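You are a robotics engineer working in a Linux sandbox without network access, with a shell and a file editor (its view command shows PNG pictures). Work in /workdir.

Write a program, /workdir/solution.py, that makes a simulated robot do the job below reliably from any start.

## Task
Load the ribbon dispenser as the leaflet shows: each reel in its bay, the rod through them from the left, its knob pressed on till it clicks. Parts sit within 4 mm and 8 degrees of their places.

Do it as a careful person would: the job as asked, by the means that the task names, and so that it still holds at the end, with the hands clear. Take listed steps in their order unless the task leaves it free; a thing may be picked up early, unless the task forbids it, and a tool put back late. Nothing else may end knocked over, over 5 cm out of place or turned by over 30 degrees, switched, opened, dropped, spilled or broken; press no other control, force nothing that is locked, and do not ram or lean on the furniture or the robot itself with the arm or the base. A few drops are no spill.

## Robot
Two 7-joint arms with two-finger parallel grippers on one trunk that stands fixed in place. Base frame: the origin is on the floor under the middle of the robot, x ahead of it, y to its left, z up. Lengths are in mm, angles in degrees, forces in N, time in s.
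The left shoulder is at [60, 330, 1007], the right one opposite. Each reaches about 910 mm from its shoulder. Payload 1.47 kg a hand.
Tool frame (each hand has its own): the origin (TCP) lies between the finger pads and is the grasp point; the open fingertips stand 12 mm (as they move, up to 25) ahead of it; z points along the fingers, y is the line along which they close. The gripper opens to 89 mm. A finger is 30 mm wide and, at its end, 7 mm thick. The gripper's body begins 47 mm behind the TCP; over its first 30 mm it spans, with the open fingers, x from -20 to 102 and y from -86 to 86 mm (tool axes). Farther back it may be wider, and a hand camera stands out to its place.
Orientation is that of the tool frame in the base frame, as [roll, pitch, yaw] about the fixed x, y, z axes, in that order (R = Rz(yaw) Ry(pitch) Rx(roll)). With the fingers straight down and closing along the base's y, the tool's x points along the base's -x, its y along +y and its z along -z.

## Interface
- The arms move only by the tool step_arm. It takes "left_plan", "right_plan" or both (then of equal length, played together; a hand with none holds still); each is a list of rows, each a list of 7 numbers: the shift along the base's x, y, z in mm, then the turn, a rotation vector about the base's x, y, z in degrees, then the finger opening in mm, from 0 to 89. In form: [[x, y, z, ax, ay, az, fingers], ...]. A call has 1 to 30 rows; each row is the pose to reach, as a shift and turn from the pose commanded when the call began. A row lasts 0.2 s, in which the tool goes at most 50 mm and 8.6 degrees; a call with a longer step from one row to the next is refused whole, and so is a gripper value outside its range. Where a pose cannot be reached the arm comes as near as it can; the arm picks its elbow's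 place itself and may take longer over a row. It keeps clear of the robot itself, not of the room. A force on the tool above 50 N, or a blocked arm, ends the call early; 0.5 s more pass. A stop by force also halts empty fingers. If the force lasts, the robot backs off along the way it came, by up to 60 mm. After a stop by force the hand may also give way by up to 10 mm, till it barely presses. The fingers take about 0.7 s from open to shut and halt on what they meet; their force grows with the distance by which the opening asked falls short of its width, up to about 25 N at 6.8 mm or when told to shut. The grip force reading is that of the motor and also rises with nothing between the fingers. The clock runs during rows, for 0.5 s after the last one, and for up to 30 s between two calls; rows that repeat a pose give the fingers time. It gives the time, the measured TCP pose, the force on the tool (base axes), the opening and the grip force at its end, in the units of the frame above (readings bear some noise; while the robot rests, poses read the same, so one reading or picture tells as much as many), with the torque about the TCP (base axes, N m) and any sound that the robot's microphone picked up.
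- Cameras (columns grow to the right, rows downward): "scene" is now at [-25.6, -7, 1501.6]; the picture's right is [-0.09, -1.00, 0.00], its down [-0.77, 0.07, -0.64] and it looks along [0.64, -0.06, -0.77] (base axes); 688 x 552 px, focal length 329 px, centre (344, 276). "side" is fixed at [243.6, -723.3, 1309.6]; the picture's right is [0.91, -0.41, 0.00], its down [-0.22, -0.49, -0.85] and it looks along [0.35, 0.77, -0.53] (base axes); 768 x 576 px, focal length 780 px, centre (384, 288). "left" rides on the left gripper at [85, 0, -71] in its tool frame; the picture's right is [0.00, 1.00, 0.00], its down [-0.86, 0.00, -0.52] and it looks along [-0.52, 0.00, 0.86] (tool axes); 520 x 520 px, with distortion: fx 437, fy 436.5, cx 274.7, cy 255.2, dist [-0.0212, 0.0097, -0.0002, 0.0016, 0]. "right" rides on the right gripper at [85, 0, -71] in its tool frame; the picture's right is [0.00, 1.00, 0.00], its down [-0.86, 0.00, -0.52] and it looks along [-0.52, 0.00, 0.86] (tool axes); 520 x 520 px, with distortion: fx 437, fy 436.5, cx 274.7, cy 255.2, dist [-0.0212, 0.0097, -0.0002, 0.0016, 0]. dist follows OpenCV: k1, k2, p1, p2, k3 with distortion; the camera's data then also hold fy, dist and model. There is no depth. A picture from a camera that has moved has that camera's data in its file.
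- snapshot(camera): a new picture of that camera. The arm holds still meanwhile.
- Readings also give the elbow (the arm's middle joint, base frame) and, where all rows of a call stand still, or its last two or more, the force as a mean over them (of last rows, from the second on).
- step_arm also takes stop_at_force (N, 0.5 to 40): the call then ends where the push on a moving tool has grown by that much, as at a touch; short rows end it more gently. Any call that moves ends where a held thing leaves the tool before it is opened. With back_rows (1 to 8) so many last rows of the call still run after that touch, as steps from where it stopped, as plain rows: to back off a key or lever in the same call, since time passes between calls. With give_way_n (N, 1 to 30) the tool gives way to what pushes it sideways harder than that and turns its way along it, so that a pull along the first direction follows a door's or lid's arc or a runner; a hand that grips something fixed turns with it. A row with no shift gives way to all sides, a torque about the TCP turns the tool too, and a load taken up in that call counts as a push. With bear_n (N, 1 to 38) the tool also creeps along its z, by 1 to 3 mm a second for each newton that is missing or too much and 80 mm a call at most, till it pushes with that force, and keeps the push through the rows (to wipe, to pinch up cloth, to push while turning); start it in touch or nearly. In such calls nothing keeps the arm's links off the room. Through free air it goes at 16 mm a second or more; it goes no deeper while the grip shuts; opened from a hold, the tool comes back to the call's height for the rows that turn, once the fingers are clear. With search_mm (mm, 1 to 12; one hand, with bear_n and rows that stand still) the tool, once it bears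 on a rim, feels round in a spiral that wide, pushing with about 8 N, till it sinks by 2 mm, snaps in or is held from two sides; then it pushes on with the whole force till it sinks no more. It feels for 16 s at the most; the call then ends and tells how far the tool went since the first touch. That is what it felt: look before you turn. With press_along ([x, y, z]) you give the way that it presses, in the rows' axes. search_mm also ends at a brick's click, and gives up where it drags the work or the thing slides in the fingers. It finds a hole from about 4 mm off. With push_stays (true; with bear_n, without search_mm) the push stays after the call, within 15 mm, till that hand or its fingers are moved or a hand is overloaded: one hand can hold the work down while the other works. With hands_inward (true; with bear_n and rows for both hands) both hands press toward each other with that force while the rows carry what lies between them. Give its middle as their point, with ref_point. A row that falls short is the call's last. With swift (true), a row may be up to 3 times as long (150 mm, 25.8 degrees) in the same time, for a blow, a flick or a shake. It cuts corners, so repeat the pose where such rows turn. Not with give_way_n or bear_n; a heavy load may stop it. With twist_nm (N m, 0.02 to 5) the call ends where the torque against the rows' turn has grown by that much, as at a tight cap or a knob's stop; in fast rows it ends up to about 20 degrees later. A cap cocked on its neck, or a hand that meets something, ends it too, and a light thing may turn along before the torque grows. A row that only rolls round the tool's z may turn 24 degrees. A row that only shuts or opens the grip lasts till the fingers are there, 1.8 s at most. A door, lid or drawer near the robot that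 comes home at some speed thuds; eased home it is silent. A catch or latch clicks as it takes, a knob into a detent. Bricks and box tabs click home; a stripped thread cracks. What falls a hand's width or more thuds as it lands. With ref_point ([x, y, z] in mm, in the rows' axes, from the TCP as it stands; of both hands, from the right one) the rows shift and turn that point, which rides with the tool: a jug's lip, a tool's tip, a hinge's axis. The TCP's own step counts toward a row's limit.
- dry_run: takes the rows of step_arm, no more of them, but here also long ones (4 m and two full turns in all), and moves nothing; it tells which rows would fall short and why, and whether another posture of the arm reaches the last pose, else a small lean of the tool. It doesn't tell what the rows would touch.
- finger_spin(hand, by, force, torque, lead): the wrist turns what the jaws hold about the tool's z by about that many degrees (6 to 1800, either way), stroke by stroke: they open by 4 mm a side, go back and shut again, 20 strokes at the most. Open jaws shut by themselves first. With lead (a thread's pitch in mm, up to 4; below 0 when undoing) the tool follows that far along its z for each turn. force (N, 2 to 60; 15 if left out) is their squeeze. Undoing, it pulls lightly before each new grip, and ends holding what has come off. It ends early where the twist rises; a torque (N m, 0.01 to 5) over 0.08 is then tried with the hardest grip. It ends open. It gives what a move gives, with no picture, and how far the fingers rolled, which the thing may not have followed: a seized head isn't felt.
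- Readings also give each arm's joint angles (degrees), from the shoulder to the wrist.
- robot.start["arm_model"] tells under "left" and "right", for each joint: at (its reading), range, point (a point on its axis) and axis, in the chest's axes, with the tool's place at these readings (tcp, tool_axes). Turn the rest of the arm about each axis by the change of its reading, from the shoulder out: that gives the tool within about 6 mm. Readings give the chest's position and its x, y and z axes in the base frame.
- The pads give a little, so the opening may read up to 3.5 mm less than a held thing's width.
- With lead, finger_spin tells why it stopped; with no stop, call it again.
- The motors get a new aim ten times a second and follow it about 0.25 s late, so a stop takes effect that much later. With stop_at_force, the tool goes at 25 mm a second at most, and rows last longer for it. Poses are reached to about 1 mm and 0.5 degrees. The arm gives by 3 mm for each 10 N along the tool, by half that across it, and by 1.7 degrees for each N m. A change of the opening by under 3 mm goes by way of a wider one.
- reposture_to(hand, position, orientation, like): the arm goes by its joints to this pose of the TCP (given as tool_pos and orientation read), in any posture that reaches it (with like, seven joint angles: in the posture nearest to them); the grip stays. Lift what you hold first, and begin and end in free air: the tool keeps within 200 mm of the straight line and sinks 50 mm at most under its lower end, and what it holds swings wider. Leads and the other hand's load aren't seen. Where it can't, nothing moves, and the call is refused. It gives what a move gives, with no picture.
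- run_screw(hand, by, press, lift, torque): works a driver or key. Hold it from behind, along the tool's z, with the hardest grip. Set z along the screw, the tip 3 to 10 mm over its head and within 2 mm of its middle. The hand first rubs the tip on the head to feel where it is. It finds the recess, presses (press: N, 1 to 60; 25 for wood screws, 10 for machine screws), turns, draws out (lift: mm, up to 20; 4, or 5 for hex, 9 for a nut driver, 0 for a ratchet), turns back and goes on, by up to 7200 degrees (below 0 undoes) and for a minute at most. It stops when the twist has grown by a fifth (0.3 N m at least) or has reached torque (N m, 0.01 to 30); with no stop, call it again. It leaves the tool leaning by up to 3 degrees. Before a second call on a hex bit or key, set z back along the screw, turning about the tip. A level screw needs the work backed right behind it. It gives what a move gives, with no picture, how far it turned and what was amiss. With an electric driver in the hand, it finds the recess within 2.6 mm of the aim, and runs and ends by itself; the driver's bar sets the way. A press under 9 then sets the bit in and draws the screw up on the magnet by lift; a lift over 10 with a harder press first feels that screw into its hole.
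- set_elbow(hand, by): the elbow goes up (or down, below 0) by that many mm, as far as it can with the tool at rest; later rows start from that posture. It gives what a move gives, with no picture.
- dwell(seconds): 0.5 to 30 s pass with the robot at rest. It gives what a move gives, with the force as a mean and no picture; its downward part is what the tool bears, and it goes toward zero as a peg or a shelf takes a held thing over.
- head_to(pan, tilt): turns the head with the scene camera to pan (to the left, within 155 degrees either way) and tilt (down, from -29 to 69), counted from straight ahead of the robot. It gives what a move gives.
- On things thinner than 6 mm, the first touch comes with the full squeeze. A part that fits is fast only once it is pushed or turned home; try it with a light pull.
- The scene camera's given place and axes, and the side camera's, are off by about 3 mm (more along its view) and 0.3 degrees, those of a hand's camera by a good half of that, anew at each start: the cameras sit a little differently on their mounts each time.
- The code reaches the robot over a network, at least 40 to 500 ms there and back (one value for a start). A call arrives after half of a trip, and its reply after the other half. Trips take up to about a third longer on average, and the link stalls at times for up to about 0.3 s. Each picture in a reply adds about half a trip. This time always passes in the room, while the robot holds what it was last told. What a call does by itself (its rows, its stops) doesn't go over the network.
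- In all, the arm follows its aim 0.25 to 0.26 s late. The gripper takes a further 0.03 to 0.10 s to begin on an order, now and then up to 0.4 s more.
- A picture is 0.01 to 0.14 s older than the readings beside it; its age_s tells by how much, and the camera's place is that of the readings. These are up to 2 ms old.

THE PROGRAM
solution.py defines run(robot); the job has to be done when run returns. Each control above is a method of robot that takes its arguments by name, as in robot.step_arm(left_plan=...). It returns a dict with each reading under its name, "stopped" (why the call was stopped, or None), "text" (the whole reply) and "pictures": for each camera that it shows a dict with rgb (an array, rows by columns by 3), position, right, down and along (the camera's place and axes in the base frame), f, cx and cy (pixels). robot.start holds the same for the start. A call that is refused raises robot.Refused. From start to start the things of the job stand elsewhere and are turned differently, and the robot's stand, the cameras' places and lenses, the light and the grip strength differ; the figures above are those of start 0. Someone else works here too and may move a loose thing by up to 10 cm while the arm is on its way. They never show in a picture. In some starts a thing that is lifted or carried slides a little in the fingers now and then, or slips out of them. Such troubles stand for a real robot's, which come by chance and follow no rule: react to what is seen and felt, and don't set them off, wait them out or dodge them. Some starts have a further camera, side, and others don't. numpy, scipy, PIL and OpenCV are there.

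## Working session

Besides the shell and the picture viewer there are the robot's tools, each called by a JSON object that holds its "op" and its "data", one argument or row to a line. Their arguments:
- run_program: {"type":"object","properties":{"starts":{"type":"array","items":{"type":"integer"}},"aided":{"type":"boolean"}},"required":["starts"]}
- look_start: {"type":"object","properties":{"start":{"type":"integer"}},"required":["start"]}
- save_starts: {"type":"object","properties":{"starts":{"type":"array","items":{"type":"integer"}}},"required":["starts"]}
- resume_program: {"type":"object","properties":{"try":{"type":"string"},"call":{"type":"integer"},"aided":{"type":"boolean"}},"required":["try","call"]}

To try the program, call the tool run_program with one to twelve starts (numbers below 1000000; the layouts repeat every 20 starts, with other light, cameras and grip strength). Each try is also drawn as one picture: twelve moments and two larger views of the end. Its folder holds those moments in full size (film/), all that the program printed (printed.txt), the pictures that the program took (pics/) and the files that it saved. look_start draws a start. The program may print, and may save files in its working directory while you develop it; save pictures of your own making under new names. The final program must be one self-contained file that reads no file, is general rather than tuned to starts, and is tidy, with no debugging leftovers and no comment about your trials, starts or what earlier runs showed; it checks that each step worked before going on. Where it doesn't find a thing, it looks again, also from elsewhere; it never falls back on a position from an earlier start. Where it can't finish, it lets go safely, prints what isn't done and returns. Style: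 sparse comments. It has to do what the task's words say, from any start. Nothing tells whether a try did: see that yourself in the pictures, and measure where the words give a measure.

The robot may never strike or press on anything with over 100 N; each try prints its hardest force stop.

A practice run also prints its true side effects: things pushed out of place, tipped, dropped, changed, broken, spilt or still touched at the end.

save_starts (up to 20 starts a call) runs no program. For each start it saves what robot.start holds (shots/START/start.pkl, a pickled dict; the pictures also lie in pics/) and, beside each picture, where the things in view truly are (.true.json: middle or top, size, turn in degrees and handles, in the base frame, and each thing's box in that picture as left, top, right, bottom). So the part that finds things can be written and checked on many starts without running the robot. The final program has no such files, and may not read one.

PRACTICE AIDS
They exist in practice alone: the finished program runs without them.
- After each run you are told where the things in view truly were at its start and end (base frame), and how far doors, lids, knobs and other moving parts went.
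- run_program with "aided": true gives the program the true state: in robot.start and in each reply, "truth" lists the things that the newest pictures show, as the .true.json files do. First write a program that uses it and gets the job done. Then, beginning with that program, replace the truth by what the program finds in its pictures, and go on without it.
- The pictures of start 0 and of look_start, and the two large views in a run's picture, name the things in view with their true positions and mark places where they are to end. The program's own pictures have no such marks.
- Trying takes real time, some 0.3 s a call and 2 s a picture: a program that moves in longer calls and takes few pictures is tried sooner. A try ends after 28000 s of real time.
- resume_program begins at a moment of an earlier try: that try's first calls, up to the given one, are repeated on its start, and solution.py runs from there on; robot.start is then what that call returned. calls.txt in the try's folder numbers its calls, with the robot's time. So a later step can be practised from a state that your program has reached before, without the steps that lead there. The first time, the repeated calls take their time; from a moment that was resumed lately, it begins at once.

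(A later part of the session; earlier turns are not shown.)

{"op": "run_program", "data": {
  "starts": [2000,2001,2002,2003,2004,2005,2006,2007,2008,2009]
}}

```text
start 2000: the program ran to its end; ended at 671 s after 310 calls; force stops 0; side effects: none; picture: runs/024_start2000/film.png
truly, at the start (base frame, mm): ribbon dispenser stand middle [578.0, -90.0, 774.0], turned -67.0 degrees; satin ribbon reel middle [588.0, -284.0, 777.0], turned -146.0 degrees; satin ribbon reel middle [531.0, -323.0, 777.0], turned -146.0 degrees; satin ribbon reel middle [635.0, -252.0, 777.0], turned -146.0 degrees; dispenser rod middle [549.0, 133.0, 766.0], turned -70.0 degrees; rod knob middle [592.0, 78.0, 764.0], turned 75.0 degrees; spool cradle middle [578.0, -291.0, 752.0], turned 34.0 degrees; rod rest middle [575.0, 123.0, 753.0], turned -103.0 degrees; leaflet middle [794.0, -145.0, 873.0], turned -90.0 degrees; letter peg middle [420.0, 380.0, 767.0], turned -90.0 degrees; letter peg middle [475.0, 380.0, 767.0], turned -90.0 degrees
truly, at the end (base frame, mm): ribbon dispenser stand middle [558.0, -89.0, 774.0], turned -91.0 degrees; satin ribbon reel middle [558.0, -55.0, 789.0], turned -1.0 degrees; satin ribbon reel middle [558.0, -85.0, 789.0], turned -1.0 degrees; satin ribbon reel middle [557.0, -120.0, 789.0], turned -1.0 degrees; dispenser rod middle [558.0, -86.0, 791.0], turned -1.0 degrees; rod knob middle [557.0, -157.0, 791.0], turned 0.0 degrees; letter peg middle [420.0, 380.0, 767.0], turned -90.0 degrees; letter peg middle [475.0, 380.0, 767.0], turned -90.0 degrees; letter rack middle [475.0, 380.0, 750.0], turned -90.0 degrees; letter peg middle [530.0, 380.0, 767.0], turned -90.0 degrees; peg holder middle [475.0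, 565.0, 758.0], turned -90.0 degrees; stamp handle middle [575.0, 565.0, 790.0], turned -90.0 degrees; handle rest middle [575.0, 565.0, 749.0], turned -90.0 degrees; spool cradle middle [578.0, -291.0, 752.0], turned 34.0 degrees; letter peg middle [420.0, 750.0, 767.0], turned -90.0 degrees; letter peg middle [475.0, 750.0, 767.0], turned -90.0 degrees
While setting the stand: the stand is not where it was.
The dispenser is loaded.

start 2001: the program ran to its end; ended at 774 s after 317 calls; force stops 0; side effects: none; picture: runs/024_start2001/film.png
truly, at the start (base frame, mm): ribbon dispenser stand middle [538.0, 12.0, 774.0], turned 77.0 degrees; satin ribbon reel middle [536.0, -290.0, 777.0], turned -169.0 degrees; satin ribbon reel middle [468.0, -303.0, 777.0], turned -169.0 degrees; satin ribbon reel middle [592.0, -279.0, 777.0], turned -169.0 degrees; dispenser rod middle [476.0, 249.0, 766.0], turned -60.0 degrees; rod knob middle [528.0, 202.0, 764.0], turned 85.0 degrees; rod rest middle [504.0, 244.0, 753.0], turned -93.0 degrees; spool cradle middle [524.0, -292.0, 752.0], turned 11.0 degrees; leaflet middle [734.0, 26.0, 873.0], turned -87.0 degrees; letter peg middle [425.0, 480.0, 767.0], turned -90.0 degrees; letter peg middle [480.0, 480.0, 767.0], turned -90.0 degrees; letter peg middle [370.0, 480.0, 767.0], turned -90.0 degrees; letter rack middle [425.0, 480.0, 750.0], turned -90.0 degrees
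truly, at the end (base frame, mm): ribbon dispenser stand middle [515.0, 58.0, 774.0], turned -90.0 degrees; satin ribbon reel middle [515.0, 92.0, 789.0], turned 180.0 degrees; satin ribbon reel middle [515.0, 62.0, 789.0], turned -180.0 degrees; satin ribbon reel middle [515.0, 27.0, 789.0], turned 180.0 degrees; dispenser rod middle [515.0, 61.0, 791.0], turned 180.0 degrees; rod knob middle [515.0, -10.0, 791.0], turned 179.0 degrees; letter peg middle [370.0, 480.0, 767.0], turned -90.0 degrees; letter peg middle [425.0, 480.0, 767.0], turned -90.0 degrees; letter rack middle [425.0, 480.0, 750.0], turned -90.0 degrees; letter peg middle [480.0, 480.0, 767.0], turned -90.0 degrees; spool cradle middle [524.0, -293.0, 752.0], turned 11.0 degrees; peg holder middle [425.0, 665.0, 758.0], turned -90.0 degrees; rod rest middle [503.0, 244.0, 753.0], turned -92.0 degrees; stamp handle middle [525.0, 665.0, 790.0], turned -90.0 degrees; handle rest middle [525.0, 665.0, 749.0], turned -90.0 degrees
While setting the stand: the views of the stand disagree.
While setting the stand: the views of the stand disagree.
The dispenser is loaded.

start 2002: the program ran to its end; ended at 658 s after 342 calls; force stops 0; side effects: none; picture: runs/024_start2002/film.png
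truly, at the start (base frame, mm): ribbon dispenser stand middle [617.0, 5.0, 774.0], turned -74.0 degrees; satin ribbon reel middle [596.0, -266.0, 777.0], turned 157.0 degrees; satin ribbon reel middle [533.0, -239.0, 777.0], turned 157.0 degrees; satin ribbon reel middle [648.0, -289.0, 777.0], turned 157.0 degrees; dispenser rod middle [555.0, 210.0, 766.0], turned -67.0 degrees; rod knob middle [600.0, 156.0, 764.0], turned 78.0 degrees; spool cradle middle [585.0, -262.0, 752.0], turned -23.0 degrees; rod rest middle [582.0, 201.0, 753.0], turned -100.0 degrees; leaflet middle [794.0, -45.0, 873.0], turned -90.0 degrees; letter peg middle [420.0, 480.0, 767.0], turned -90.0 degrees; letter peg middle [475.0, 480.0, 767.0], turned -90.0 degrees; letter peg middle [530.0, 480.0, 767.0], turned -90.0 degrees; letter rack middle [475.0, 480.0, 750.0], turned -90.0 degrees
truly, at the end (base frame, mm): ribbon dispenser stand middle [617.0, 3.0, 774.0], turned -74.0 degrees; satin ribbon reel middle [607.0, 35.0, 789.0], turned 16.0 degrees; satin ribbon reel middle [616.0, 6.0, 789.0], turned 16.0 degrees; satin ribbon reel middle [625.0, -27.0, 789.0], turned 16.0 degrees; dispenser rod middle [616.0, 6.0, 791.0], turned 16.0 degrees; rod knob middle [636.0, -63.0, 791.0], turned 16.0 degrees; letter peg middle [420.0, 480.0, 767.0], turned -90.0 degrees; letter peg middle [475.0, 480.0, 767.0], turned -90.0 degrees; letter rack middle [475.0, 480.0, 750.0], turned -90.0 degrees; letter peg middle [530.0, 480.0, 767.0], turned -90.0 degrees; peg holder middle [475.0, 665.0, 758.0], turned -90.0 degrees; stamp handle middle [575.0, 665.0, 790.0], turned -90.0 degrees; spool cradle middle [585.0, -261.0, 752.0], turned -23.0 degrees; handle rest middle [575.0, 665.0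, 749.0], turned -90.0 degrees; rod rest middle [582.0, 201.0, 753.0], turned -100.0 degrees
The dispenser is loaded.

start 2003: the program ran to its end; ended at 686 s after 312 calls; force stops 0; side effects: none; picture: runs/024_start2003/film.png
truly, at the start (base frame, mm): ribbon dispenser stand middle [702.0, 37.0, 774.0], turned 73.0 degrees; satin ribbon reel middle [679.0, -148.0, 777.0], turned -180.0 degrees; satin ribbon reel middle [610.0, -148.0, 777.0], turned -180.0 degrees; satin ribbon reel middle [736.0, -148.0, 777.0], turned -180.0 degrees; dispenser rod middle [667.0, 273.0, 766.0], turned -35.0 degrees; rod knob middle [734.0, 252.0, 764.0], turned 110.0 degrees; spool cradle middle [667.0, -148.0, 752.0], turned 0.0 degrees; letter peg middle [520.0, 530.0, 767.0], turned -90.0 degrees; letter peg middle [575.0, 530.0, 767.0], turned -90.0 degrees; rod rest middle [694.0, 281.0, 753.0], turned -68.0 degrees; letter rack middle [575.0, 530.0, 750.0], turned -90.0 degrees; letter peg middle [630.0, 530.0, 767.0], turned -90.0 degrees
truly, at the end (base frame, mm): ribbon dispenser stand middle [626.0, 0.0, 774.0], turned -90.0 degrees; satin ribbon reel middle [626.0, 34.0, 789.0], turned 0.0 degrees; satin ribbon reel middle [626.0, 3.0, 789.0], turned 0.0 degrees; satin ribbon reel middle [626.0, -31.0, 789.0], turned 0.0 degrees; dispenser rod middle [626.0, 3.0, 791.0], turned 0.0 degrees; rod knob middle [626.0, -68.0, 791.0], turned 0.0 degrees; letter peg middle [520.0, 530.0, 767.0], turned -90.0 degrees; letter peg middle [575.0, 530.0, 767.0], turned -90.0 degrees; letter rack middle [575.0, 530.0, 750.0], turned -90.0 degrees; letter peg middle [630.0, 530.0, 767.0], turned -90.0 degrees
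The dispenser is loaded.

start 2004: the program ran to its end; ended at 959 s after 355 calls; force stops 0; side effects: dispenser rod on the floor; picture: runs/024_start2004/film.png
truly, at the start (base frame, mm): ribbon dispenser stand middle [637.0, -80.0, 774.0], turned -31.0 degrees; satin ribbon reel middle [632.0, -266.0, 777.0], turned 176.0 degrees; satin ribbon reel middle [563.0, -261.0, 777.0], turned 176.0 degrees; satin ribbon reel middle [689.0, -269.0, 777.0], turned 176.0 degrees; dispenser rod middle [622.0, 261.0, 766.0], turned -67.0 degrees; rod knob middle [668.0, 208.0, 764.0], turned 77.0 degrees; rod rest middle [649.0, 253.0, 753.0], turned -100.0 degrees; letter peg middle [470.0, 480.0, 767.0], turned -90.0 degrees; letter peg middle [525.0, 480.0, 767.0], turned -90.0 degrees; letter rack middle [525.0, 480.0, 750.0], turned -90.0 degrees; letter peg middle [580.0, 480.0, 767.0], turned -90.0 degrees
truly, at the end (base frame, mm): ribbon dispenser stand middle [619.0, -5.0, 774.0], turned -90.0 degrees; satin ribbon reel middle [619.0, 31.0, 789.0], turned 0.0 degrees; satin ribbon reel middle [619.0, 0.0, 789.0], turned 0.0 degrees; satin ribbon reel middle [619.0, -36.0, 788.0], turned 2.0 degrees; dispenser rod middle [374.0, 205.0, 8.0], turned -169.0 degrees; rod knob middle [668.0, 208.0, 764.0], turned -19.0 degrees; letter peg middle [470.0, 480.0, 767.0], turned -90.0 degrees; letter peg middle [525.0, 480.0, 767.0], turned -90.0 degrees; letter rack middle [525.0, 480.0, 750.0], turned -90.0 degrees; letter peg middle [580.0, 480.0, 767.0], turned -90.0 degrees; peg holder middle [525.0, 665.0, 758.0], turned -90.0 degrees; spool cradle middle [620.0, -264.0, 752.0], turned -4.0 degrees; stamp handle middle [625.0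, 665.0, 790.0], turned -90.0 degrees
While threading the rod: the rod slipped out of the fingers.
While threading the rod: the rod was not found.
While threading the rod: the rod was not found.
While threading the rod: the rod was not found.
Stopped, since the rod was not found. Not done: threading the rod, pressing the knob on.

start 2005: the program ran to its end; ended at 703 s after 325 calls; force stops 0; side effects: none; picture: runs/024_start2005/film.png
truly, at the start (base frame, mm): ribbon dispenser stand middle [628.0, -166.0, 774.0], turned -122.0 degrees; satin ribbon reel middle [652.0, -305.0, 777.0], turned -180.0 degrees; satin ribbon reel middle [583.0, -305.0, 777.0], turned -180.0 degrees; satin ribbon reel middle [709.0, -305.0, 777.0], turned -180.0 degrees; dispenser rod middle [593.0, 96.0, 766.0], turned -46.0 degrees; rod knob middle [655.0, 63.0, 764.0], turned 99.0 degrees; rod rest middle [621.0, 98.0, 753.0], turned -78.0 degrees; spool cradle middle [640.0, -305.0, 752.0], turned 0.0 degrees
truly, at the end (base frame, mm): ribbon dispenser stand middle [579.0, -94.0, 774.0], turned -90.0 degrees; satin ribbon reel middle [579.0, -60.0, 789.0], turned -180.0 degrees; satin ribbon reel middle [579.0, -90.0, 789.0], turned -180.0 degrees; satin ribbon reel middle [579.0, -125.0, 789.0], turned -180.0 degrees; dispenser rod middle [579.0, -91.0, 791.0], turned 0.0 degrees; rod knob middle [579.0, -162.0, 791.0], turned 4.0 degrees; letter peg middle [470.0, 430.0, 767.0], turned -90.0 degrees; letter peg middle [525.0, 430.0, 767.0], turned -90.0 degrees; letter rack middle [525.0, 430.0, 750.0], turned -90.0 degrees; letter peg middle [580.0, 430.0, 767.0], turned -90.0 degrees; peg holder middle [525.0, 615.0, 758.0], turned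 -90.0 degrees; stamp handle middle [625.0, 615.0, 790.0], turned -90.0 degrees; spool cradle middle [640.0, -305.0, 752.0], turned 0.0 degrees; handle rest middle [625.0, 615.0, 749.0], turned -90.0 degrees
While threading the rod: the rod slipped out of the fingers.
While threading the rod: the rod slipped out of the fingers.
The dispenser is loaded.

start 2006: the program ran to its end; ended at 606 s after 305 calls; force stops 0; side effects: none; picture: runs/024_start2006/film.png
truly, at the start (base frame, mm): ribbon dispenser stand middle [639.0, -53.0, 774.0], turned 54.0 degrees; satin ribbon reel middle [636.0, -210.0, 777.0], turned -169.0 degrees; satin ribbon reel middle [569.0, -224.0, 777.0], turned -169.0 degrees; satin ribbon reel middle [692.0, -199.0, 777.0], turned -169.0 degrees; dispenser rod middle [601.0, 211.0, 766.0], turned -73.0 degrees; rod knob middle [641.0, 153.0, 764.0], turned 72.0 degrees; spool cradle middle [625.0, -213.0, 752.0], turned 11.0 degrees; rod rest middle [627.0, 200.0, 753.0], turned -106.0 degrees; letter peg middle [470.0, 430.0, 767.0], turned -90.0 degrees
truly, at the end (base frame, mm): ribbon dispenser stand middle [607.0, -18.0, 774.0], turned -90.0 degrees; satin ribbon reel middle [607.0, 15.0, 789.0], turned 0.0 degrees; satin ribbon reel middle [607.0, -15.0, 789.0], turned 0.0 degrees; satin ribbon reel middle [607.0, -50.0, 789.0], turned 0.0 degrees; dispenser rod middle [607.0, -15.0, 791.0], turned 0.0 degrees; rod knob middle [607.0, -87.0, 791.0], turned 0.0 degrees; letter peg middle [470.0, 430.0, 767.0], turned -90.0 degrees; letter peg middle [525.0, 430.0, 767.0], turned -90.0 degrees; letter rack middle [525.0, 430.0, 750.0], turned -90.0 degrees; letter peg middle [580.0, 430.0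, 767.0], turned -90.0 degrees; peg holder middle [525.0, 615.0, 758.0], turned -90.0 degrees; stamp handle middle [625.0, 615.0, 790.0], turned -90.0 degrees; handle rest middle [625.0, 615.0, 749.0], turned -90.0 degrees; spool cradle middle [625.0, -213.0, 752.0], turned 11.0 degrees
The dispenser is loaded.

start 2007: the program ran to its end; ended at 625 s after 291 calls; force stops 0; side effects: none; picture: runs/024_start2007/film.png
truly, at the start (base frame, mm): ribbon dispenser stand middle [550.0, -21.0, 774.0], turned -172.0 degrees; satin ribbon reel middle [550.0, -319.0, 777.0], turned -179.0 degrees; satin ribbon reel middle [481.0, -321.0, 777.0], turned -179.0 degrees; satin ribbon reel middle [607.0, -318.0, 777.0], turned -179.0 degrees; dispenser rod middle [488.0, 196.0, 766.0], turned -73.0 degrees; rod knob middle [528.0, 138.0, 764.0], turned 71.0 degrees; rod rest middle [514.0, 184.0, 753.0], turned -106.0 degrees; letter peg middle [480.0, 430.0, 767.0], turned -90.0 degrees; letter peg middle [425.0, 430.0, 767.0], turned -90.0 degrees; letter rack middle [425.0, 430.0, 750.0], turned -90.0 degrees; spool cradle middle [538.0, -320.0, 752.0], turned 1.0 degrees; letter peg middle [370.0, 430.0, 767.0], turned -90.0 degrees; leaflet middle [744.0, -95.0, 873.0], turned -90.0 degrees
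truly, at the end (base frame, mm): ribbon dispenser stand middle [552.0, -48.0, 774.0], turned -90.0 degrees; satin ribbon reel middle [552.0, -14.0, 789.0], turned 0.0 degrees; satin ribbon reel middle [552.0, -45.0, 789.0], turned 0.0 degrees; satin ribbon reel middle [552.0, -79.0, 789.0], turned 0.0 degrees; dispenser rod middle [552.0, -44.0, 791.0], turned 0.0 degrees; rod knob middle [551.0, -115.0, 791.0], turned 180.0 degrees; letter peg middle [370.0, 430.0, 767.0], turned -90.0 degrees; letter peg middle [425.0, 430.0, 767.0], turned -90.0 degrees; letter rack middle [425.0, 430.0, 750.0], turned -90.0 degrees; letter peg middle [480.0, 430.0, 767.0], turned -90.0 degrees; peg holder middle [425.0, 615.0, 758.0], turned -90.0 degrees; stamp handle middle [525.0, 615.0, 790.0], turned -90.0 degrees; spool cradle middle [538.0, -320.0, 752.0], turned 1.0 degrees; handle rest middle [525.0, 615.0, 749.0], turned -90.0 degrees; rod rest middle [515.0, 184.0, 753.0], turned -106.0 degrees
The dispenser is loaded.

start 2008: the program ran to its end; ended at 600 s after 300 calls; force stops 0; side effects: none; picture: runs/024_start2008/film.png
truly, at the start (base frame, mm): ribbon dispenser stand middle [612.0, -64.0, 774.0], turned 166.0 degrees; satin ribbon reel middle [697.0, -242.0, 777.0], turned 174.0 degrees; satin ribbon reel middle [628.0, -235.0, 777.0], turned 174.0 degrees; satin ribbon reel middle [754.0, -248.0, 777.0], turned 174.0 degrees; dispenser rod middle [602.0, 211.0, 766.0], turned -70.0 degrees; rod knob middle [645.0, 156.0, 764.0], turned 75.0 degrees; rod rest middle [628.0, 202.0, 753.0], turned -102.0 degrees; leaflet middle [819.0, 31.0, 873.0], turned -90.0 degrees; spool cradle middle [685.0, -241.0, 752.0], turned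 -6.0 degrees; letter peg middle [470.0, 480.0, 767.0], turned -90.0 degrees; letter peg middle [525.0, 480.0, 767.0], turned -90.0 degrees; letter peg middle [580.0, 480.0, 767.0], turned -90.0 degrees; letter rack middle [525.0, 480.0, 750.0], turned -90.0 degrees
truly, at the end (base frame, mm): ribbon dispenser stand middle [610.0, -16.0, 774.0], turned -90.0 degrees; satin ribbon reel middle [610.0, 18.0, 789.0], turned 0.0 degrees; satin ribbon reel middle [610.0, -13.0, 789.0], turned 0.0 degrees; satin ribbon reel middle [610.0, -47.0, 789.0], turned 0.0 degrees; dispenser rod middle [610.0, -13.0, 791.0], turned 0.0 degrees; rod knob middle [609.0, -84.0, 791.0], turned 0.0 degrees; letter peg middle [470.0, 480.0, 767.0], turned -90.0 degrees; letter peg middle [525.0, 480.0, 767.0], turned -90.0 degrees; letter rack middle [525.0, 480.0, 750.0], turned -90.0 degrees; letter peg middle [580.0, 480.0, 767.0], turned -90.0 degrees; peg holder middle [525.0, 665.0, 758.0], turned -90.0 degrees; stamp handle middle [625.0, 665.0, 790.0], turned -90.0 degrees
The dispenser is loaded.

start 2009: the program ran to its end; ended at 682 s after 315 calls; force stops 0; side effects: none; picture: runs/024_start2009/film.png
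truly, at the start (base frame, mm): ribbon dispenser stand middle [596.0, -70.0, 774.0], turned -5.0 degrees; satin ribbon reel middle [600.0, -243.0, 777.0], turned -176.0 degrees; satin ribbon reel middle [531.0, -248.0, 777.0], turned -176.0 degrees; satin ribbon reel middle [657.0, -239.0, 777.0], turned -176.0 degrees; dispenser rod middle [577.0, 221.0, 766.0], turned -55.0 degrees; rod knob middle [633.0, 178.0, 764.0], turned 89.0 degrees; spool cradle middle [588.0, -244.0, 752.0], turned 4.0 degrees; rod rest middle [606.0, 218.0, 753.0], turned -88.0 degrees; leaflet middle [794.0, -45.0, 873.0], turned -90.0 degrees; letter peg middle [420.0, 480.0, 767.0], turned -90.0 degrees; letter peg middle [475.0, 480.0, 767.0], turned -90.0 degrees
truly, at the end (base frame, mm): ribbon dispenser stand middle [584.0, -53.0, 774.0], turned -90.0 degrees; satin ribbon reel middle [584.0, -19.0, 789.0], turned -180.0 degrees; satin ribbon reel middle [584.0, -49.0, 789.0], turned -180.0 degrees; satin ribbon reel middle [585.0, -84.0, 789.0], turned -179.0 degrees; dispenser rod middle [584.0, -49.0, 791.0], turned -180.0 degrees; rod knob middle [585.0, -121.0, 791.0], turned 0.0 degrees; letter peg middle [420.0, 480.0, 767.0], turned -90.0 degrees; letter peg middle [475.0, 480.0, 767.0], turned -90.0 degrees; letter rack middle [475.0, 480.0, 750.0], turned -90.0 degrees; letter peg middle [530.0, 480.0, 767.0], turned -90.0 degrees; peg holder middle [475.0, 665.0, 758.0], turned -90.0 degrees; stamp handle middle [575.0, 665.0, 790.0], turned -90.0 degrees; spool cradle middle [588.0, -243.0, 752.0], turned 4.0 degrees; handle rest middle [575.0, 665.0, 749.0], turned -90.0 degrees; rod rest middle [606.0, 218.0, 753.0], turned -88.0 degrees
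While pressing the knob on: the knob slipped out of the fingers.
The dispenser is loaded.
```

```bash
cd /workdir; md5sum solution.py dev_bak5/final_v1.py; wc -l solution.py; ls runs | tail -15; ls runs/024_start2004
```

```text
0b1b89df87d9d36b0919e28b475d9924  solution.py
0b1b89df87d9d36b0919e28b475d9924  dev_bak5/final_v1.py
1555 solution.py
023_start2
023_start3
023_start4
023_start5
023_start7
024_start2000
024_start2001
024_start2002
024_start2003
024_start2004
024_start2005
024_start2006
024_start2007
024_start2008
024_start2009
calls.txt
film
film.png
pics
printed.txt
solution.py
```

View /workdir/runs/024_start2000/film.png

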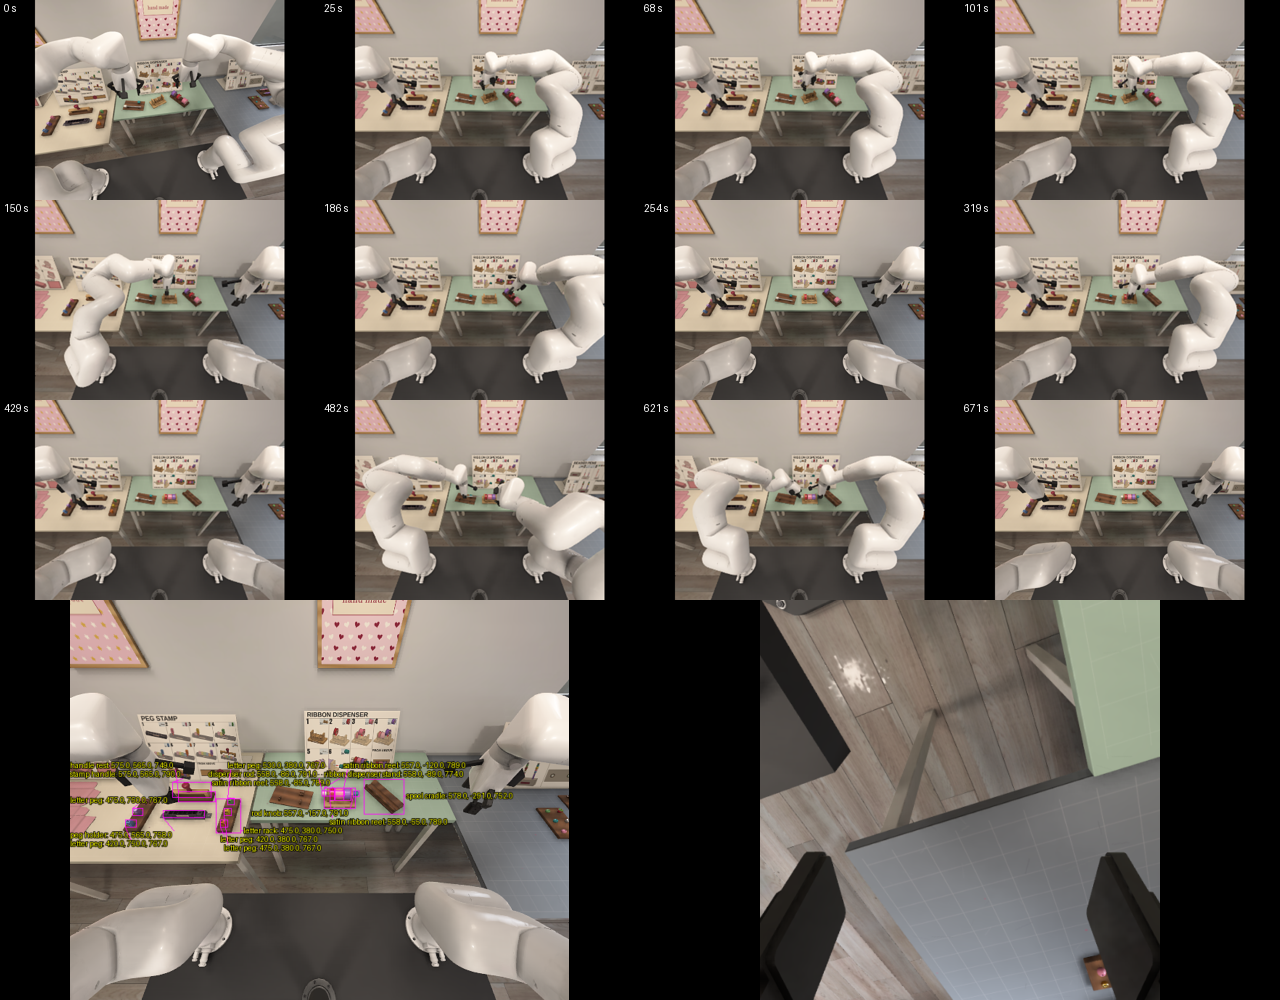

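View /workdir/runs/024_start2004/film.png

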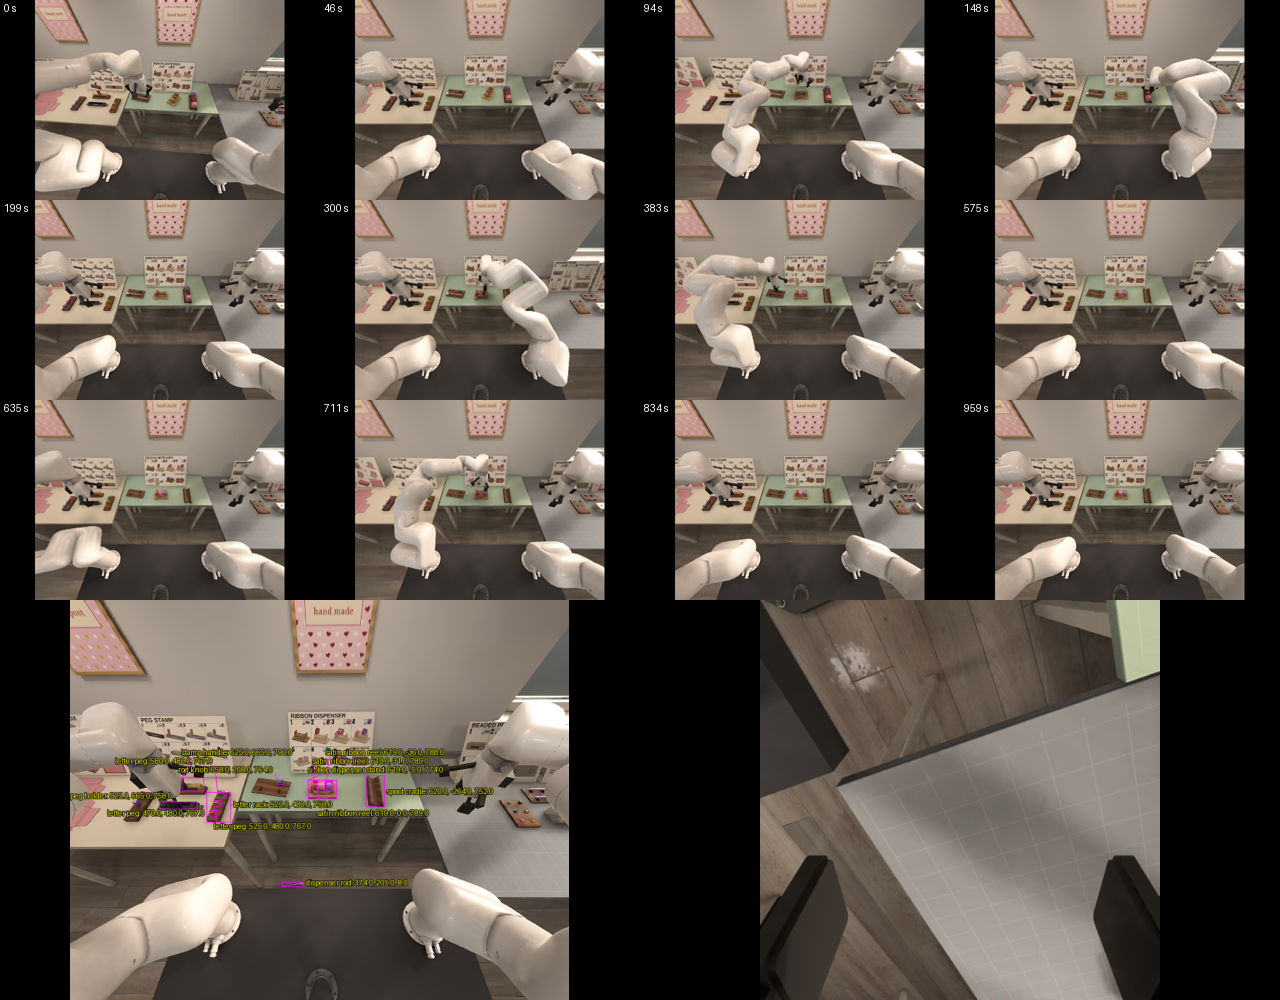

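```bash
cd /workdir; cat runs/024_start2004/printed.txt; wc -l runs/024_start2004/calls.txt; grep -n -i -E "left the|slip|thud|sound" runs/024_start2004/calls.txt | head; sed -n 1,5p runs/024_start2004/calls.txt | cut -c1-300
```

```text
While threading the rod: the rod slipped out of the fingers.
While threading the rod: the rod was not found.
While threading the rod: the rod was not found.
While threading the rod: the rod was not found.
Stopped, since the rod was not found. Not done: threading the rod, pressing the knob on.
355 runs/024_start2004/calls.txt
1 0.1 s snapshot
2 0.4 s snapshot
3 3.1 s reposture_to
4 8.2 s reposture_to
5 9.4 s head_to
```

```bash
cd /workdir; wc -l dev/p*.py; cat dev/p4_job.py | sed -n 1,420p
```

```text
   48 dev/p0_dev.py
  314 dev/p1_geom.py
  292 dev/p2_see.py
  199 dev/p3_arm.py
  773 dev/p4_job.py
 1626 total
from p3_arm import *  #IMPORT


class Workplace:
    """Looks for things, and moves the hands and what they hold among them."""

    def __init__(self, robot):
        self.link = Link(robot)
        self.arms = self.left, self.right = Arm(self.link, 'left'), Arm(self.link, 'right')
        self.stand, self.rod, self.knob, self.leaflet = Stand(), Rod(), Knob(), Leaflet()
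        self.reels = [Reel('red reel', 18, -34.6, (0.92, 0.05, 0.25, 0.12)),
                      Reel('pink reel', 34, -4.0, (0.45, 0.12, 0.11, 0.09)),
                      Reel('purple reel', 26, 30.6, (0.26, 0.43, 0.11, 0.14))]
        self.bodies = [self.stand, *self.reels, self.rod, self.knob, self.leaflet]
        self.middle, self.tried, self.misses, self.setbacks = np.array([620, -50, TABLE + 25]), [], 0, 0
        self.overview = self.distances = self.clutter = None

    def other(self, arm):
        return self.left if arm is self.right else self.right

    def nearest(self, point):
        return sorted(self.arms, key=lambda arm: size((arm.shoulder - point)[:2]))

    def loaded(self):
        return [body for body in self.bodies if body.carrier is self.stand]

    def on_axis(self, x, z=HOLE):
        return self.stand.pose @ (x, 0, z)

    def snap(self, arm=None):
        name = arm.name if arm else 'scene'
        self.link('dwell', seconds=0.5)
        picture = self.link('snapshot', camera=name)['pictures'][name]
        given = camera_pose(picture)
        if arm:
            given.p = arm.pose @ arm.mount.p
            arm.check_load()
        hands = [(hand_shape(a.gap, 6 if a is arm else 10), a.pose) for a in self.arms]
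        return View(picture, arm.camera if arm else Camera(), given, self.bodies, hands)

    def points(self, arm, pose, gap=None):
        points, body = hand_points(round(arm.gap) if gap is None else gap), arm.load
        return pose @ (np.r_[points, body.local @ np.r_[body.shape.corners, body.shape.skin]] if body else points)

    def clear(self, points, margin, but=()):
        for body in self.bodies:
            if body.local and body not in but and not body.held:
                near = body.pose.inv() @ points
                near = near[size(near) < size(body.shape.corners).max() + margin + body.berth]
                if len(near) and body.shape.distance(near) < margin + body.berth:
                    return False
        return points[:, 2].min() > TABLE + min(margin, 2)

    def apart(self, points, arm, pose):
        return hand_shape(arm.gap, 10).distance(pose.inv() @ points) > 35

    def raised(self, arm, pose, extra=0):
        height = TABLE + (arm.load.height if arm.load else 95) + extra
        return pose + Z * max(0, height - self.points(arm, pose)[:, 2].min())

    def travel(self, arm, goal, alone=True):
        """Up as far as needed, across and gently down."""
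        if alone:
            self.park(self.other(arm))
        for wary, back, extra in itertools.product((True, False), (0, -60, -130), (0, 20, 40, 80)):
            start, end = self.raised(arm, arm.aim, extra), self.raised(arm, goal, extra)
            stops = start, start + back * X, end + back * X, end
            way = arm.path(*stops[1:3], 12)
            if (all(self.clear(self.points(arm, pose), 5) for pose in way)
                    and all(arm.reaches(pose, 0.1) for pose in way[::4] if wary)):
                break
        else:
            raise Trouble(f'there is no free way for the {arm.name} hand')
        if end.p[2] < goal.p[2] + 12:
            return arm.move(*stops, goal)
        arm.move(*stops)
        if not arm.feel(goal.p - arm.aim.p, 6, 5):
            raise Trouble(f'the {arm.name} hand met something on its way down')

    def untwist(self, arm):
        """Takes a twisted arm into the open without turning its hand, and straightens it there."""
        if arm.twisted:
            with contextlib.suppress(Trouble):
                self.travel(arm, Pose(arm.rest.p, arm.aim.R), alone=False)
            if arm.pose.p[2] > TABLE + 170:
                arm.straighten()

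    def park(self, arm):
        self.unload(arm)
        self.untwist(arm)
        if size(arm.pose.step_to(arm.rest)) > 15:
            self.travel(arm, arm.rest, alone=False)
            if abs(arm.read('joint angles')[2]) > 20:
                arm.straighten()

    def look(self, arm, target, toward, distance=215, slope=58, beside=()):
        """A picture of target, taken looking toward a heading or as near to it as the arm can."""
        choices = []
        for aside, steeper, yaw in lattice(range(-180, 180, 15), (-10, 0, 12), range(-100, 101, 50)):
            sight = turn((toward + aside) * Z) @ turn((slope + steeper) * Y) @ X
            R = tool(toward + aside + 180 + yaw)
            R = swing(R @ arm.mount.R[:, 2], sight) @ R
            cost = abs(aside) + abs(steeper) + between(R[:, 2], -Z)
            choices.append((cost, Pose(target - distance * sight - R @ arm.mount.p, R)))
        for _, pose in sorted(choices, key=lambda choice: choice[0]):
            points = self.points(arm, pose, 89)
            if (points[:, 2].min() > TABLE + 70 and self.clear(points, 15) and arm.reaches(pose)
                    and all(self.apart(points, self.other(arm), there) for there in beside)):
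                arm.opening = 89
                self.travel(arm, pose, alone=not beside)
                return self.snap(arm)
        raise Trouble(f'the {arm.name} camera cannot get a view')

    def survey(self):
        """Pictures the table, and maps its edges and what is on it besides the stand."""
        for arm in self.arms:
            self.park(arm)
        view = self.overview = self.snap()
        if self.stand.local:
            back = self.stand.pose.inv()
            free = view.sample(view.table(self.stand.pose.p), view.project(CELLS))
            free |= self.stand.shape.hides(back @ view.pose.p, back @ CELLS, 12)
            free = cv2.medianBlur(free.reshape(len(GRID[0]), -1).astype(np.uint8), 3)
            inward = np.cumsum(free, 0)
            self.clutter = (free == 0) & (inward > 5)
            # The table's front face looks like 20 mm more of its top.
            self.distances = CELL * cv2.distanceTransform(np.pad(free & (inward > 5), 1), cv2.DIST_L2, 5)[1:-1, 1:-1]
            dev_image('room', self.distances)  #DEV

    def hints(self, body):
        if body.local:
            yield body.pose.p[:2]
        for _ in range(2):
            self.survey()
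            yield from (spot[:2] for spot in self.overview.spots(body, self.middle, 480, 2))
        yield from (self.middle + lattice([0], [150, -150, 0, 300, -300], [0]))[:, :2]

    def locate(self, body, hand=None, side=0):
        """Finds a body with a hand camera; gives the arm and its picture."""
        for n, hint in enumerate(self.hints(body), side + self.misses):
            spot = np.r_[hint, TABLE + body.middle]
            for _ in range(2):
                arm = self.nearest(spot)[0]
                if hand and size((hand.shoulder - spot)[:2]) < 725:
                    arm = hand
                view = self.look(arm, spot, arm.sense * (-50, -130, 60)[n % 3], 230)
                if not self.search(body, view, spot):
                    break
                off, spot[:2] = size((body.pose.p - spot)[:2]), body.pose.p[:2]
                if off < 45:
                    return arm, view
        self.misses += 1
        raise Trouble(f'the {body.name} was not found')

    def search(self, body, view, spot):
        there = self.track(body, view)
        moved = view.find(body, spot, 170, view.match(body) + 0.02 if there else body.sure)
        if moved and body is self.stand:
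            self.orient([view])
        if moved: dev_note('search', body, view)  #DEV
        return there or moved

    def likeliest(self, body, poses, views):
        """Of several poses of a body, takes the one that suits it and its contents best."""
        family, found = [b for b in self.bodies if body in (b, b.carrier)], []
        for body.pose in poses:
            fit([body], views)
            found.append((sum(view.match(b) for view in views for b in family), body.pose))
        body.pose = max(found, key=lambda pair: pair[0])[1]
        dev_print('likeliest', np.array([m for m, _ in found]))  #DEV

    def orient(self, views):
        self.likeliest(self.stand, [self.stand.pose @ flat((0, 0, 0), yaw) for yaw in (0, 180)], views)

    def track(self, body, view, reach=8):
        """Refits a body near where it should be; tells whether it is there."""
        if not body.local:
            return False
        before = body.local
        fit([body], [view], (reach, 5, 2))
        dev_note('track', body, view)  #DEV
        if view.match(body) > body.sure - 0.06 * body.local.near(before, 1.5, 1.5):
            return True
        body.local = before
        return False

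    def follow(self, body, view, within=10):
        before = body.pose
        if not self.track(body, view, 14) or size(before.p - body.pose.p) > within:
            raise Trouble(f'the {body.name} is not where it was')

    def calibrate(self, arm):
        """Finds how the camera sits on the hand, from three views of the stand."""
        if not arm.camera.rough:
            return
        stand = self.stand
        seen, view = self.locate(stand, arm)
        found = [(view, stand.pose.p, view.match(stand))] if seen is arm else []
        for toward in (-50, -150, 80)[len(found):]:
            view = self.look(arm, self.on_axis(0, 25), arm.sense * (toward + 15 * (self.setbacks % 3)))
            if not self.search(stand, view, self.on_axis(0, 25)):
                raise Trouble('the stand is not where it was')
            found.append((view, stand.pose.p, view.match(stand)))
        views, places, matches = zip(*found)
        unknowns = np.vstack([np.c_[X, Y, -view.pose.R] for view in views])
        x, y, *shift = np.linalg.lstsq(unknowns, np.ravel(np.array(places) - TABLE * Z), rcond=None)[0]
        stand.pose, arm.camera.error, arm.camera.rough = flat((x, y, TABLE), stand.pose.yaw), Pose(shift), False
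        fit([stand], views, (5, 3, 2), arm.camera)
        self.orient(views)
        fit([stand], views, (4, 2), arm.camera)
        dev_note(f'calibrate {Pose().step_to(arm.camera.error)} {np.array(matches)}', stand, *views)  #DEV
        if any(view.match(stand) < max(stand.sure, match - 0.08) for view, match in zip(views, matches)):
            arm.camera = Camera(rough=True)
            raise Trouble('the views of the stand disagree')
        chroma = np.vstack([view.probe(view.chroma, stand, stand.shape.skin) for view in views])
        arm.camera.tinge = np.clip(np.median(chroma, 0) - stand.tint[:2], -0.12, 0.12)

    def room(self, points):
        return self.distances[cell(points)]

    def space(self, points):
        outside = np.abs(self.stand.pose.inv() @ points)[..., :2] - (80, 42)
        return np.minimum(self.room(points), size(np.maximum(outside, 0)))

    def stretch(self, points, arms=()):
        return np.max([size((points - arm.shoulder)[..., :2]) for arm in arms or self.arms], 0)

    def grips(self, body):
        """Tool poses that close across a round part's diameter, or on its ends; the firmest first."""
        pose, tip, choices = body.pose + body.hold.x * body.pose.axis, fingertip(body.width), []
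        line, by_ends = np.linspace(-1, 1, 12) * body.hold.span, body.hold.by_ends
        lying = abs(pose.axis[2]) < 0.85
        if by_ends and not lying:
            return []
        bottom = (pose @ body.shape.ring(0, body.radius)[0])[:, 2].min() - body.half * abs(pose.axis[2])
        floor = max(bottom, TABLE) + (body.sunk if lying and bottom > TABLE + 5 and not body.cramped else 2.5)
        across, deep = lattice(np.arange(-18, 18.1, 1.5), np.arange(-3, 19, 1.0)).T
        yaws = pose.yaw + 90 * by_ends + np.arange(0, 360, 180 if lying else 30)
        for yaw, tilt in lattice(yaws, range(-30, 61, 10)):
            R = tool(yaw, tilt)
            along = pose.axis * (pose.axis @ R[:, 1])
            R = swing(R[:, 1], unit(along if by_ends else R[:, 1] - along)) @ R
            x, _, z = X if by_ends else pose.axis @ R
            covered = (np.clip((16 - np.abs(across[:, None] + x * line)) / 2, 0, 1)
                       * np.clip((deep[:, None] - z * line + 1) / 7, 0, 1)).mean(1)
            places = pose.p - np.c_[across, 0 * deep, tip - deep] @ R.T
            lowest = places[:, 2] + tip * R[2, 2] - 15 * abs(R[2, 0]) - (body.width / 2 + 18) * abs(R[2, 1])
            worth = covered - 0.01 * np.abs(across) - 0.004 * abs(tilt - body.tilt) - 0.003 * np.abs(deep - 8)
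            good = np.flatnonzero((lowest >= floor) & (covered > 0.25))
            while len(good):
                best = good[worth[good].argmax()]
                choices.append((worth[best], Pose(places[best], R)))
                good = good[size(places[good] - places[best]) > (2.5 if lying else 6)]
        return [pose for _, pose in sorted(choices, key=lambda choice: -choice[0])]

    def fits(self, body, pose, margin):
        """Whether the hand has room there, both shut on the body and opened."""
        shut, opened = (hand_points(gap) for gap in (body.width, body.width + 22))
        housing = pose @ opened[opened[:, 2] < -50]
        return (not self.clutter[cell(housing[housing[:, 2] < TABLE + 42])].any()
                and all(self.clear(pose @ points, margin, [body]) for points in (shut, opened)))

    def plan(self, arm, body, uses, suits):
        """A grip that suits, and is free here and at one of the tool poses that uses gives for it."""
        known, useless = {}, set()

        def reaches(pose):
            key = (*pose.R.round(1).ravel(), *pose.p // 50)
            if key not in known:
                known[key] = arm.reaches(pose, 0.8) and arm.reaches(self.raised(arm, pose), 0.4)
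            return known[key]

        for pose in self.grips(body):
            grip = pose.inv() @ body.pose
            kind = (*grip.p.round(), *grip.axis.round(1))
            if kind not in useless and reaches(pose) and suits(pose) and self.fits(body, pose, 2 - body.cramped):
                if any(reaches(use) and self.fits(body, use, 2) for use in uses(grip)):
                    return pose
                useless.add(kind)
        return None

    def pick(self, arm, body, view, uses):
        """Takes a part that view shows; tells whether there was a grip for it."""
        opening, vacant = body.width + 22, view.vacancy(body)
        cradled = abs(body.pose.axis[2]) < 0.12 and body.pose.p[2] > TABLE + body.perch and body.hold == body.holds[0]

        def suits(pose):
            points = pose @ hand_points(opening)
            return (not any(pose.near(tried, 30, 25) for tried in self.tried)
                    and (body.cramped or cradled and pose.R[2, 2] < -0.92 or vacant(points[points[:, 2] < TABLE + 30])))

        pose = self.plan(arm, body, uses, suits)
        if pose is None:
            return False
        self.park(self.other(arm))
        self.tried.append(pose)
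        arm.opening = opening
        self.travel(arm, pose @ Pose(-48 * Z))
        close, before = self.snap(arm), body.pose
        self.follow(body, close, 12)
        fit([body], [close, view], (5, 3, 2))
        if close.match(body) < body.sure:
            self.follow(body, close)
        dev_note('pick', body, close, view)  #DEV
        pose = Pose(body.pose.p, swing(before.axis, body.pose.axis)) @ (pose + -before.p)
        pose = self.plan(arm, body, uses, functools.partial(pose.near, mm=6, degrees=8)) or pose
        if not self.fits(body, pose, 0.3):
            raise Trouble(f'the {body.name} cannot be gripped as planned')
        arm.move(pose @ Pose(-32 * Z))
        if not arm.feel(pose.p - arm.pose.p, 4, 4) and not arm.pose.near(pose, 3, 3):
            arm.move(pose @ Pose(-48 * Z))
            raise Trouble(f'the fingers met something at the {body.name}')
        arm.settle(pose, 1.0)
        if arm.touches:
            arm.move(arm.pose + 2 * Z)
        arm.take(body, body.width)
        body.local.p[1] = 0
        self.withdraw(arm)
        if not arm.load:
            raise Trouble(f'the {body.name} holds fast')
        self.tried.clear()
        return True

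    def threaded(self, body):
        """How far the rod is into the stand, or the knob on the rod's end."""
        mouth, front = (-WALL, TIP) if body is self.rod else (HOME - WALL, 12)
        x, *aside = body.pose.inv() @ self.on_axis(mouth)
        askew = between(body.pose.axis, self.stand.pose.R @ body.place.axis)
        return front - x if size(aside) < 8 and askew < 30 and x > -15 else -np.inf

    def withdraw(self, arm):
        """Raises the hand, having drawn off a threaded rod or knob; a part that holds fast is let go."""
        part = arm.load
        if part in (self.rod, self.knob) and self.threaded(part) > -4:
            if part is self.rod:
                hole = self.on_axis(-WALL)
                arm.move(Pose(hole, swing(part.pose.axis, self.stand.pose.axis)) @ (arm.aim + -hole))
            if not arm.feel(-(self.threaded(part) + 8) * part.pose.axis, 1.6 if part is self.knob else 4, 1.5):
                dev_print('pulled', self.stand.pose.inv() @ part.pose.p, self.link.clicked)  #DEV
                arm.relax()
                self.leave_fast(arm)
        low = arm.aim
        rise = self.raised(arm, low).p[2] - low.p[2]
        if arm.load and rise > 1:
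            arm.move(low + min(rise, 10) * Z)
            self.link('dwell', seconds=1.5)
            dev_print('weight', arm.read('mean force'))  #DEV
            if arm.read('mean force')[2] < -1:
                arm.move(low)
                self.leave_fast(arm)
        if rise > 1:
            arm.move(self.raised(arm, low))

    def leave_fast(self, arm):
        part = arm.load
        arm.release(self.stand if size(self.stand.pose @ part.place.p - part.pose.p) < 12 else None)

    def measure_load(self, arm, view):
        """Finds how the held part sits in the fingers."""
        body = arm.load
        match = view.match(body) if self.track(body, view, 14) else 0
        if match < 0.55:
            pivot = body.pose.R.T @ arm.pose.R[:, 1]
            rotations = [body.pose.R @ turn(pivot * pitch) for pitch in range(-60, 61, 6)]
            if not view.find_near(body, rotations, max(body.sure, match + 0.03)) and not match:
                raise Trouble(f'the {body.name} does not show in the fingers')
            dev_note(f'slid {match:.2f}', body, view)  #DEV

    def check_grip(self, arm, pose):
        if not self.fits(arm.load, pose, 0) or not arm.reaches(pose, 0.2):
            raise Trouble(f'the {arm.load.name} sits badly in the fingers')

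    def places(self, body, *arms):
        """Free places that these arms reach and where the part has not lain yet, the roomiest first."""
        space, stretch, places = self.space(CELLS), self.stretch(CELLS, arms), []
        worth = (4 * np.minimum(space, 55) - 3 * np.maximum(stretch - 700, 0) - 0.1 * stretch
                 - 0.08 * size(CELLS - body.pose.p) - 1000 * (space < 15))
        for _ in range(6):
            spot = CELLS[worth.argmax()]
            places += [flat(spot, yaw) for yaw in body.headings]
            worth[size(CELLS - spot) < 30] -= 1000
        return [place for place in places if not any(place.near(old, 25, 15) for old in body.laid)]

    def lays(self, body, places, give, grip):
        """Tool poses that lay a part on its side, or up to give degrees off that for a more upright hand."""
        R = placing(grip, 0 * X, X).R
        R = turn(unit(np.cross(R[:, 2], -Z)) * min(give, between(R[:, 2], -Z))) @ R
        bottom, fingertips = ((points @ R[2]).min() for points in (grip @ body.shape.corners, hand_points(body.width)))
        if bottom > fingertips + 2 + give / 4:
            return []
        low = Pose(R @ grip.p * (-1, -1, 0) + max(0.5 - bottom, 2.5 - fingertips) * Z, R)
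        return [place @ low for place in places if self.space(place @ low @ grip @ body.shape.skin).min() > 8]

    def resorts(self, body, arm):
        """Ways for an arm to put a part down, those first that bring it to the hand that will use it."""
        user = {self.rod: self.left, self.knob: self.right}.get(body, arm)
        hand, own = Pose((body.radius + 18) * Z, tool(0)), self.places(body, arm)
        opened = hand @ hand_points(round(2 * body.radius) + 22)
        handy = [place for place in self.places(body, arm, user)
                 if self.clear(place @ opened, 4, [body]) and user.reaches(place @ hand)]
        return [functools.partial(self.lays, body, places, give)
                for places, give in ((handy, 0), (handy, 22), (own, 0), (own, 22), (own, 90))]

    def let_go(self, arm, depth):
        """Lowers what the hand holds till it touches down, and leaves it there."""
        if arm.feel(-(depth - 4) * Z):
            arm.feel(-9 * Z, 1.8, 0.6)
        arm.relax()
        arm.release()
        self.withdraw(arm)

    def unload(self, arm):
        """Puts what the hand holds back where it lay, or else on the table."""
        body = arm.load
        if not body:
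            return
        if body is not self.stand:
            self.track(body, self.snap(arm), 14)
            poses = [placing(body.local, arm.origin.p, arm.origin.axis)] if arm.origin else []
            for pose in poses + [pose for lays in self.resorts(body, arm) for pose in lays(body.local)]:
```

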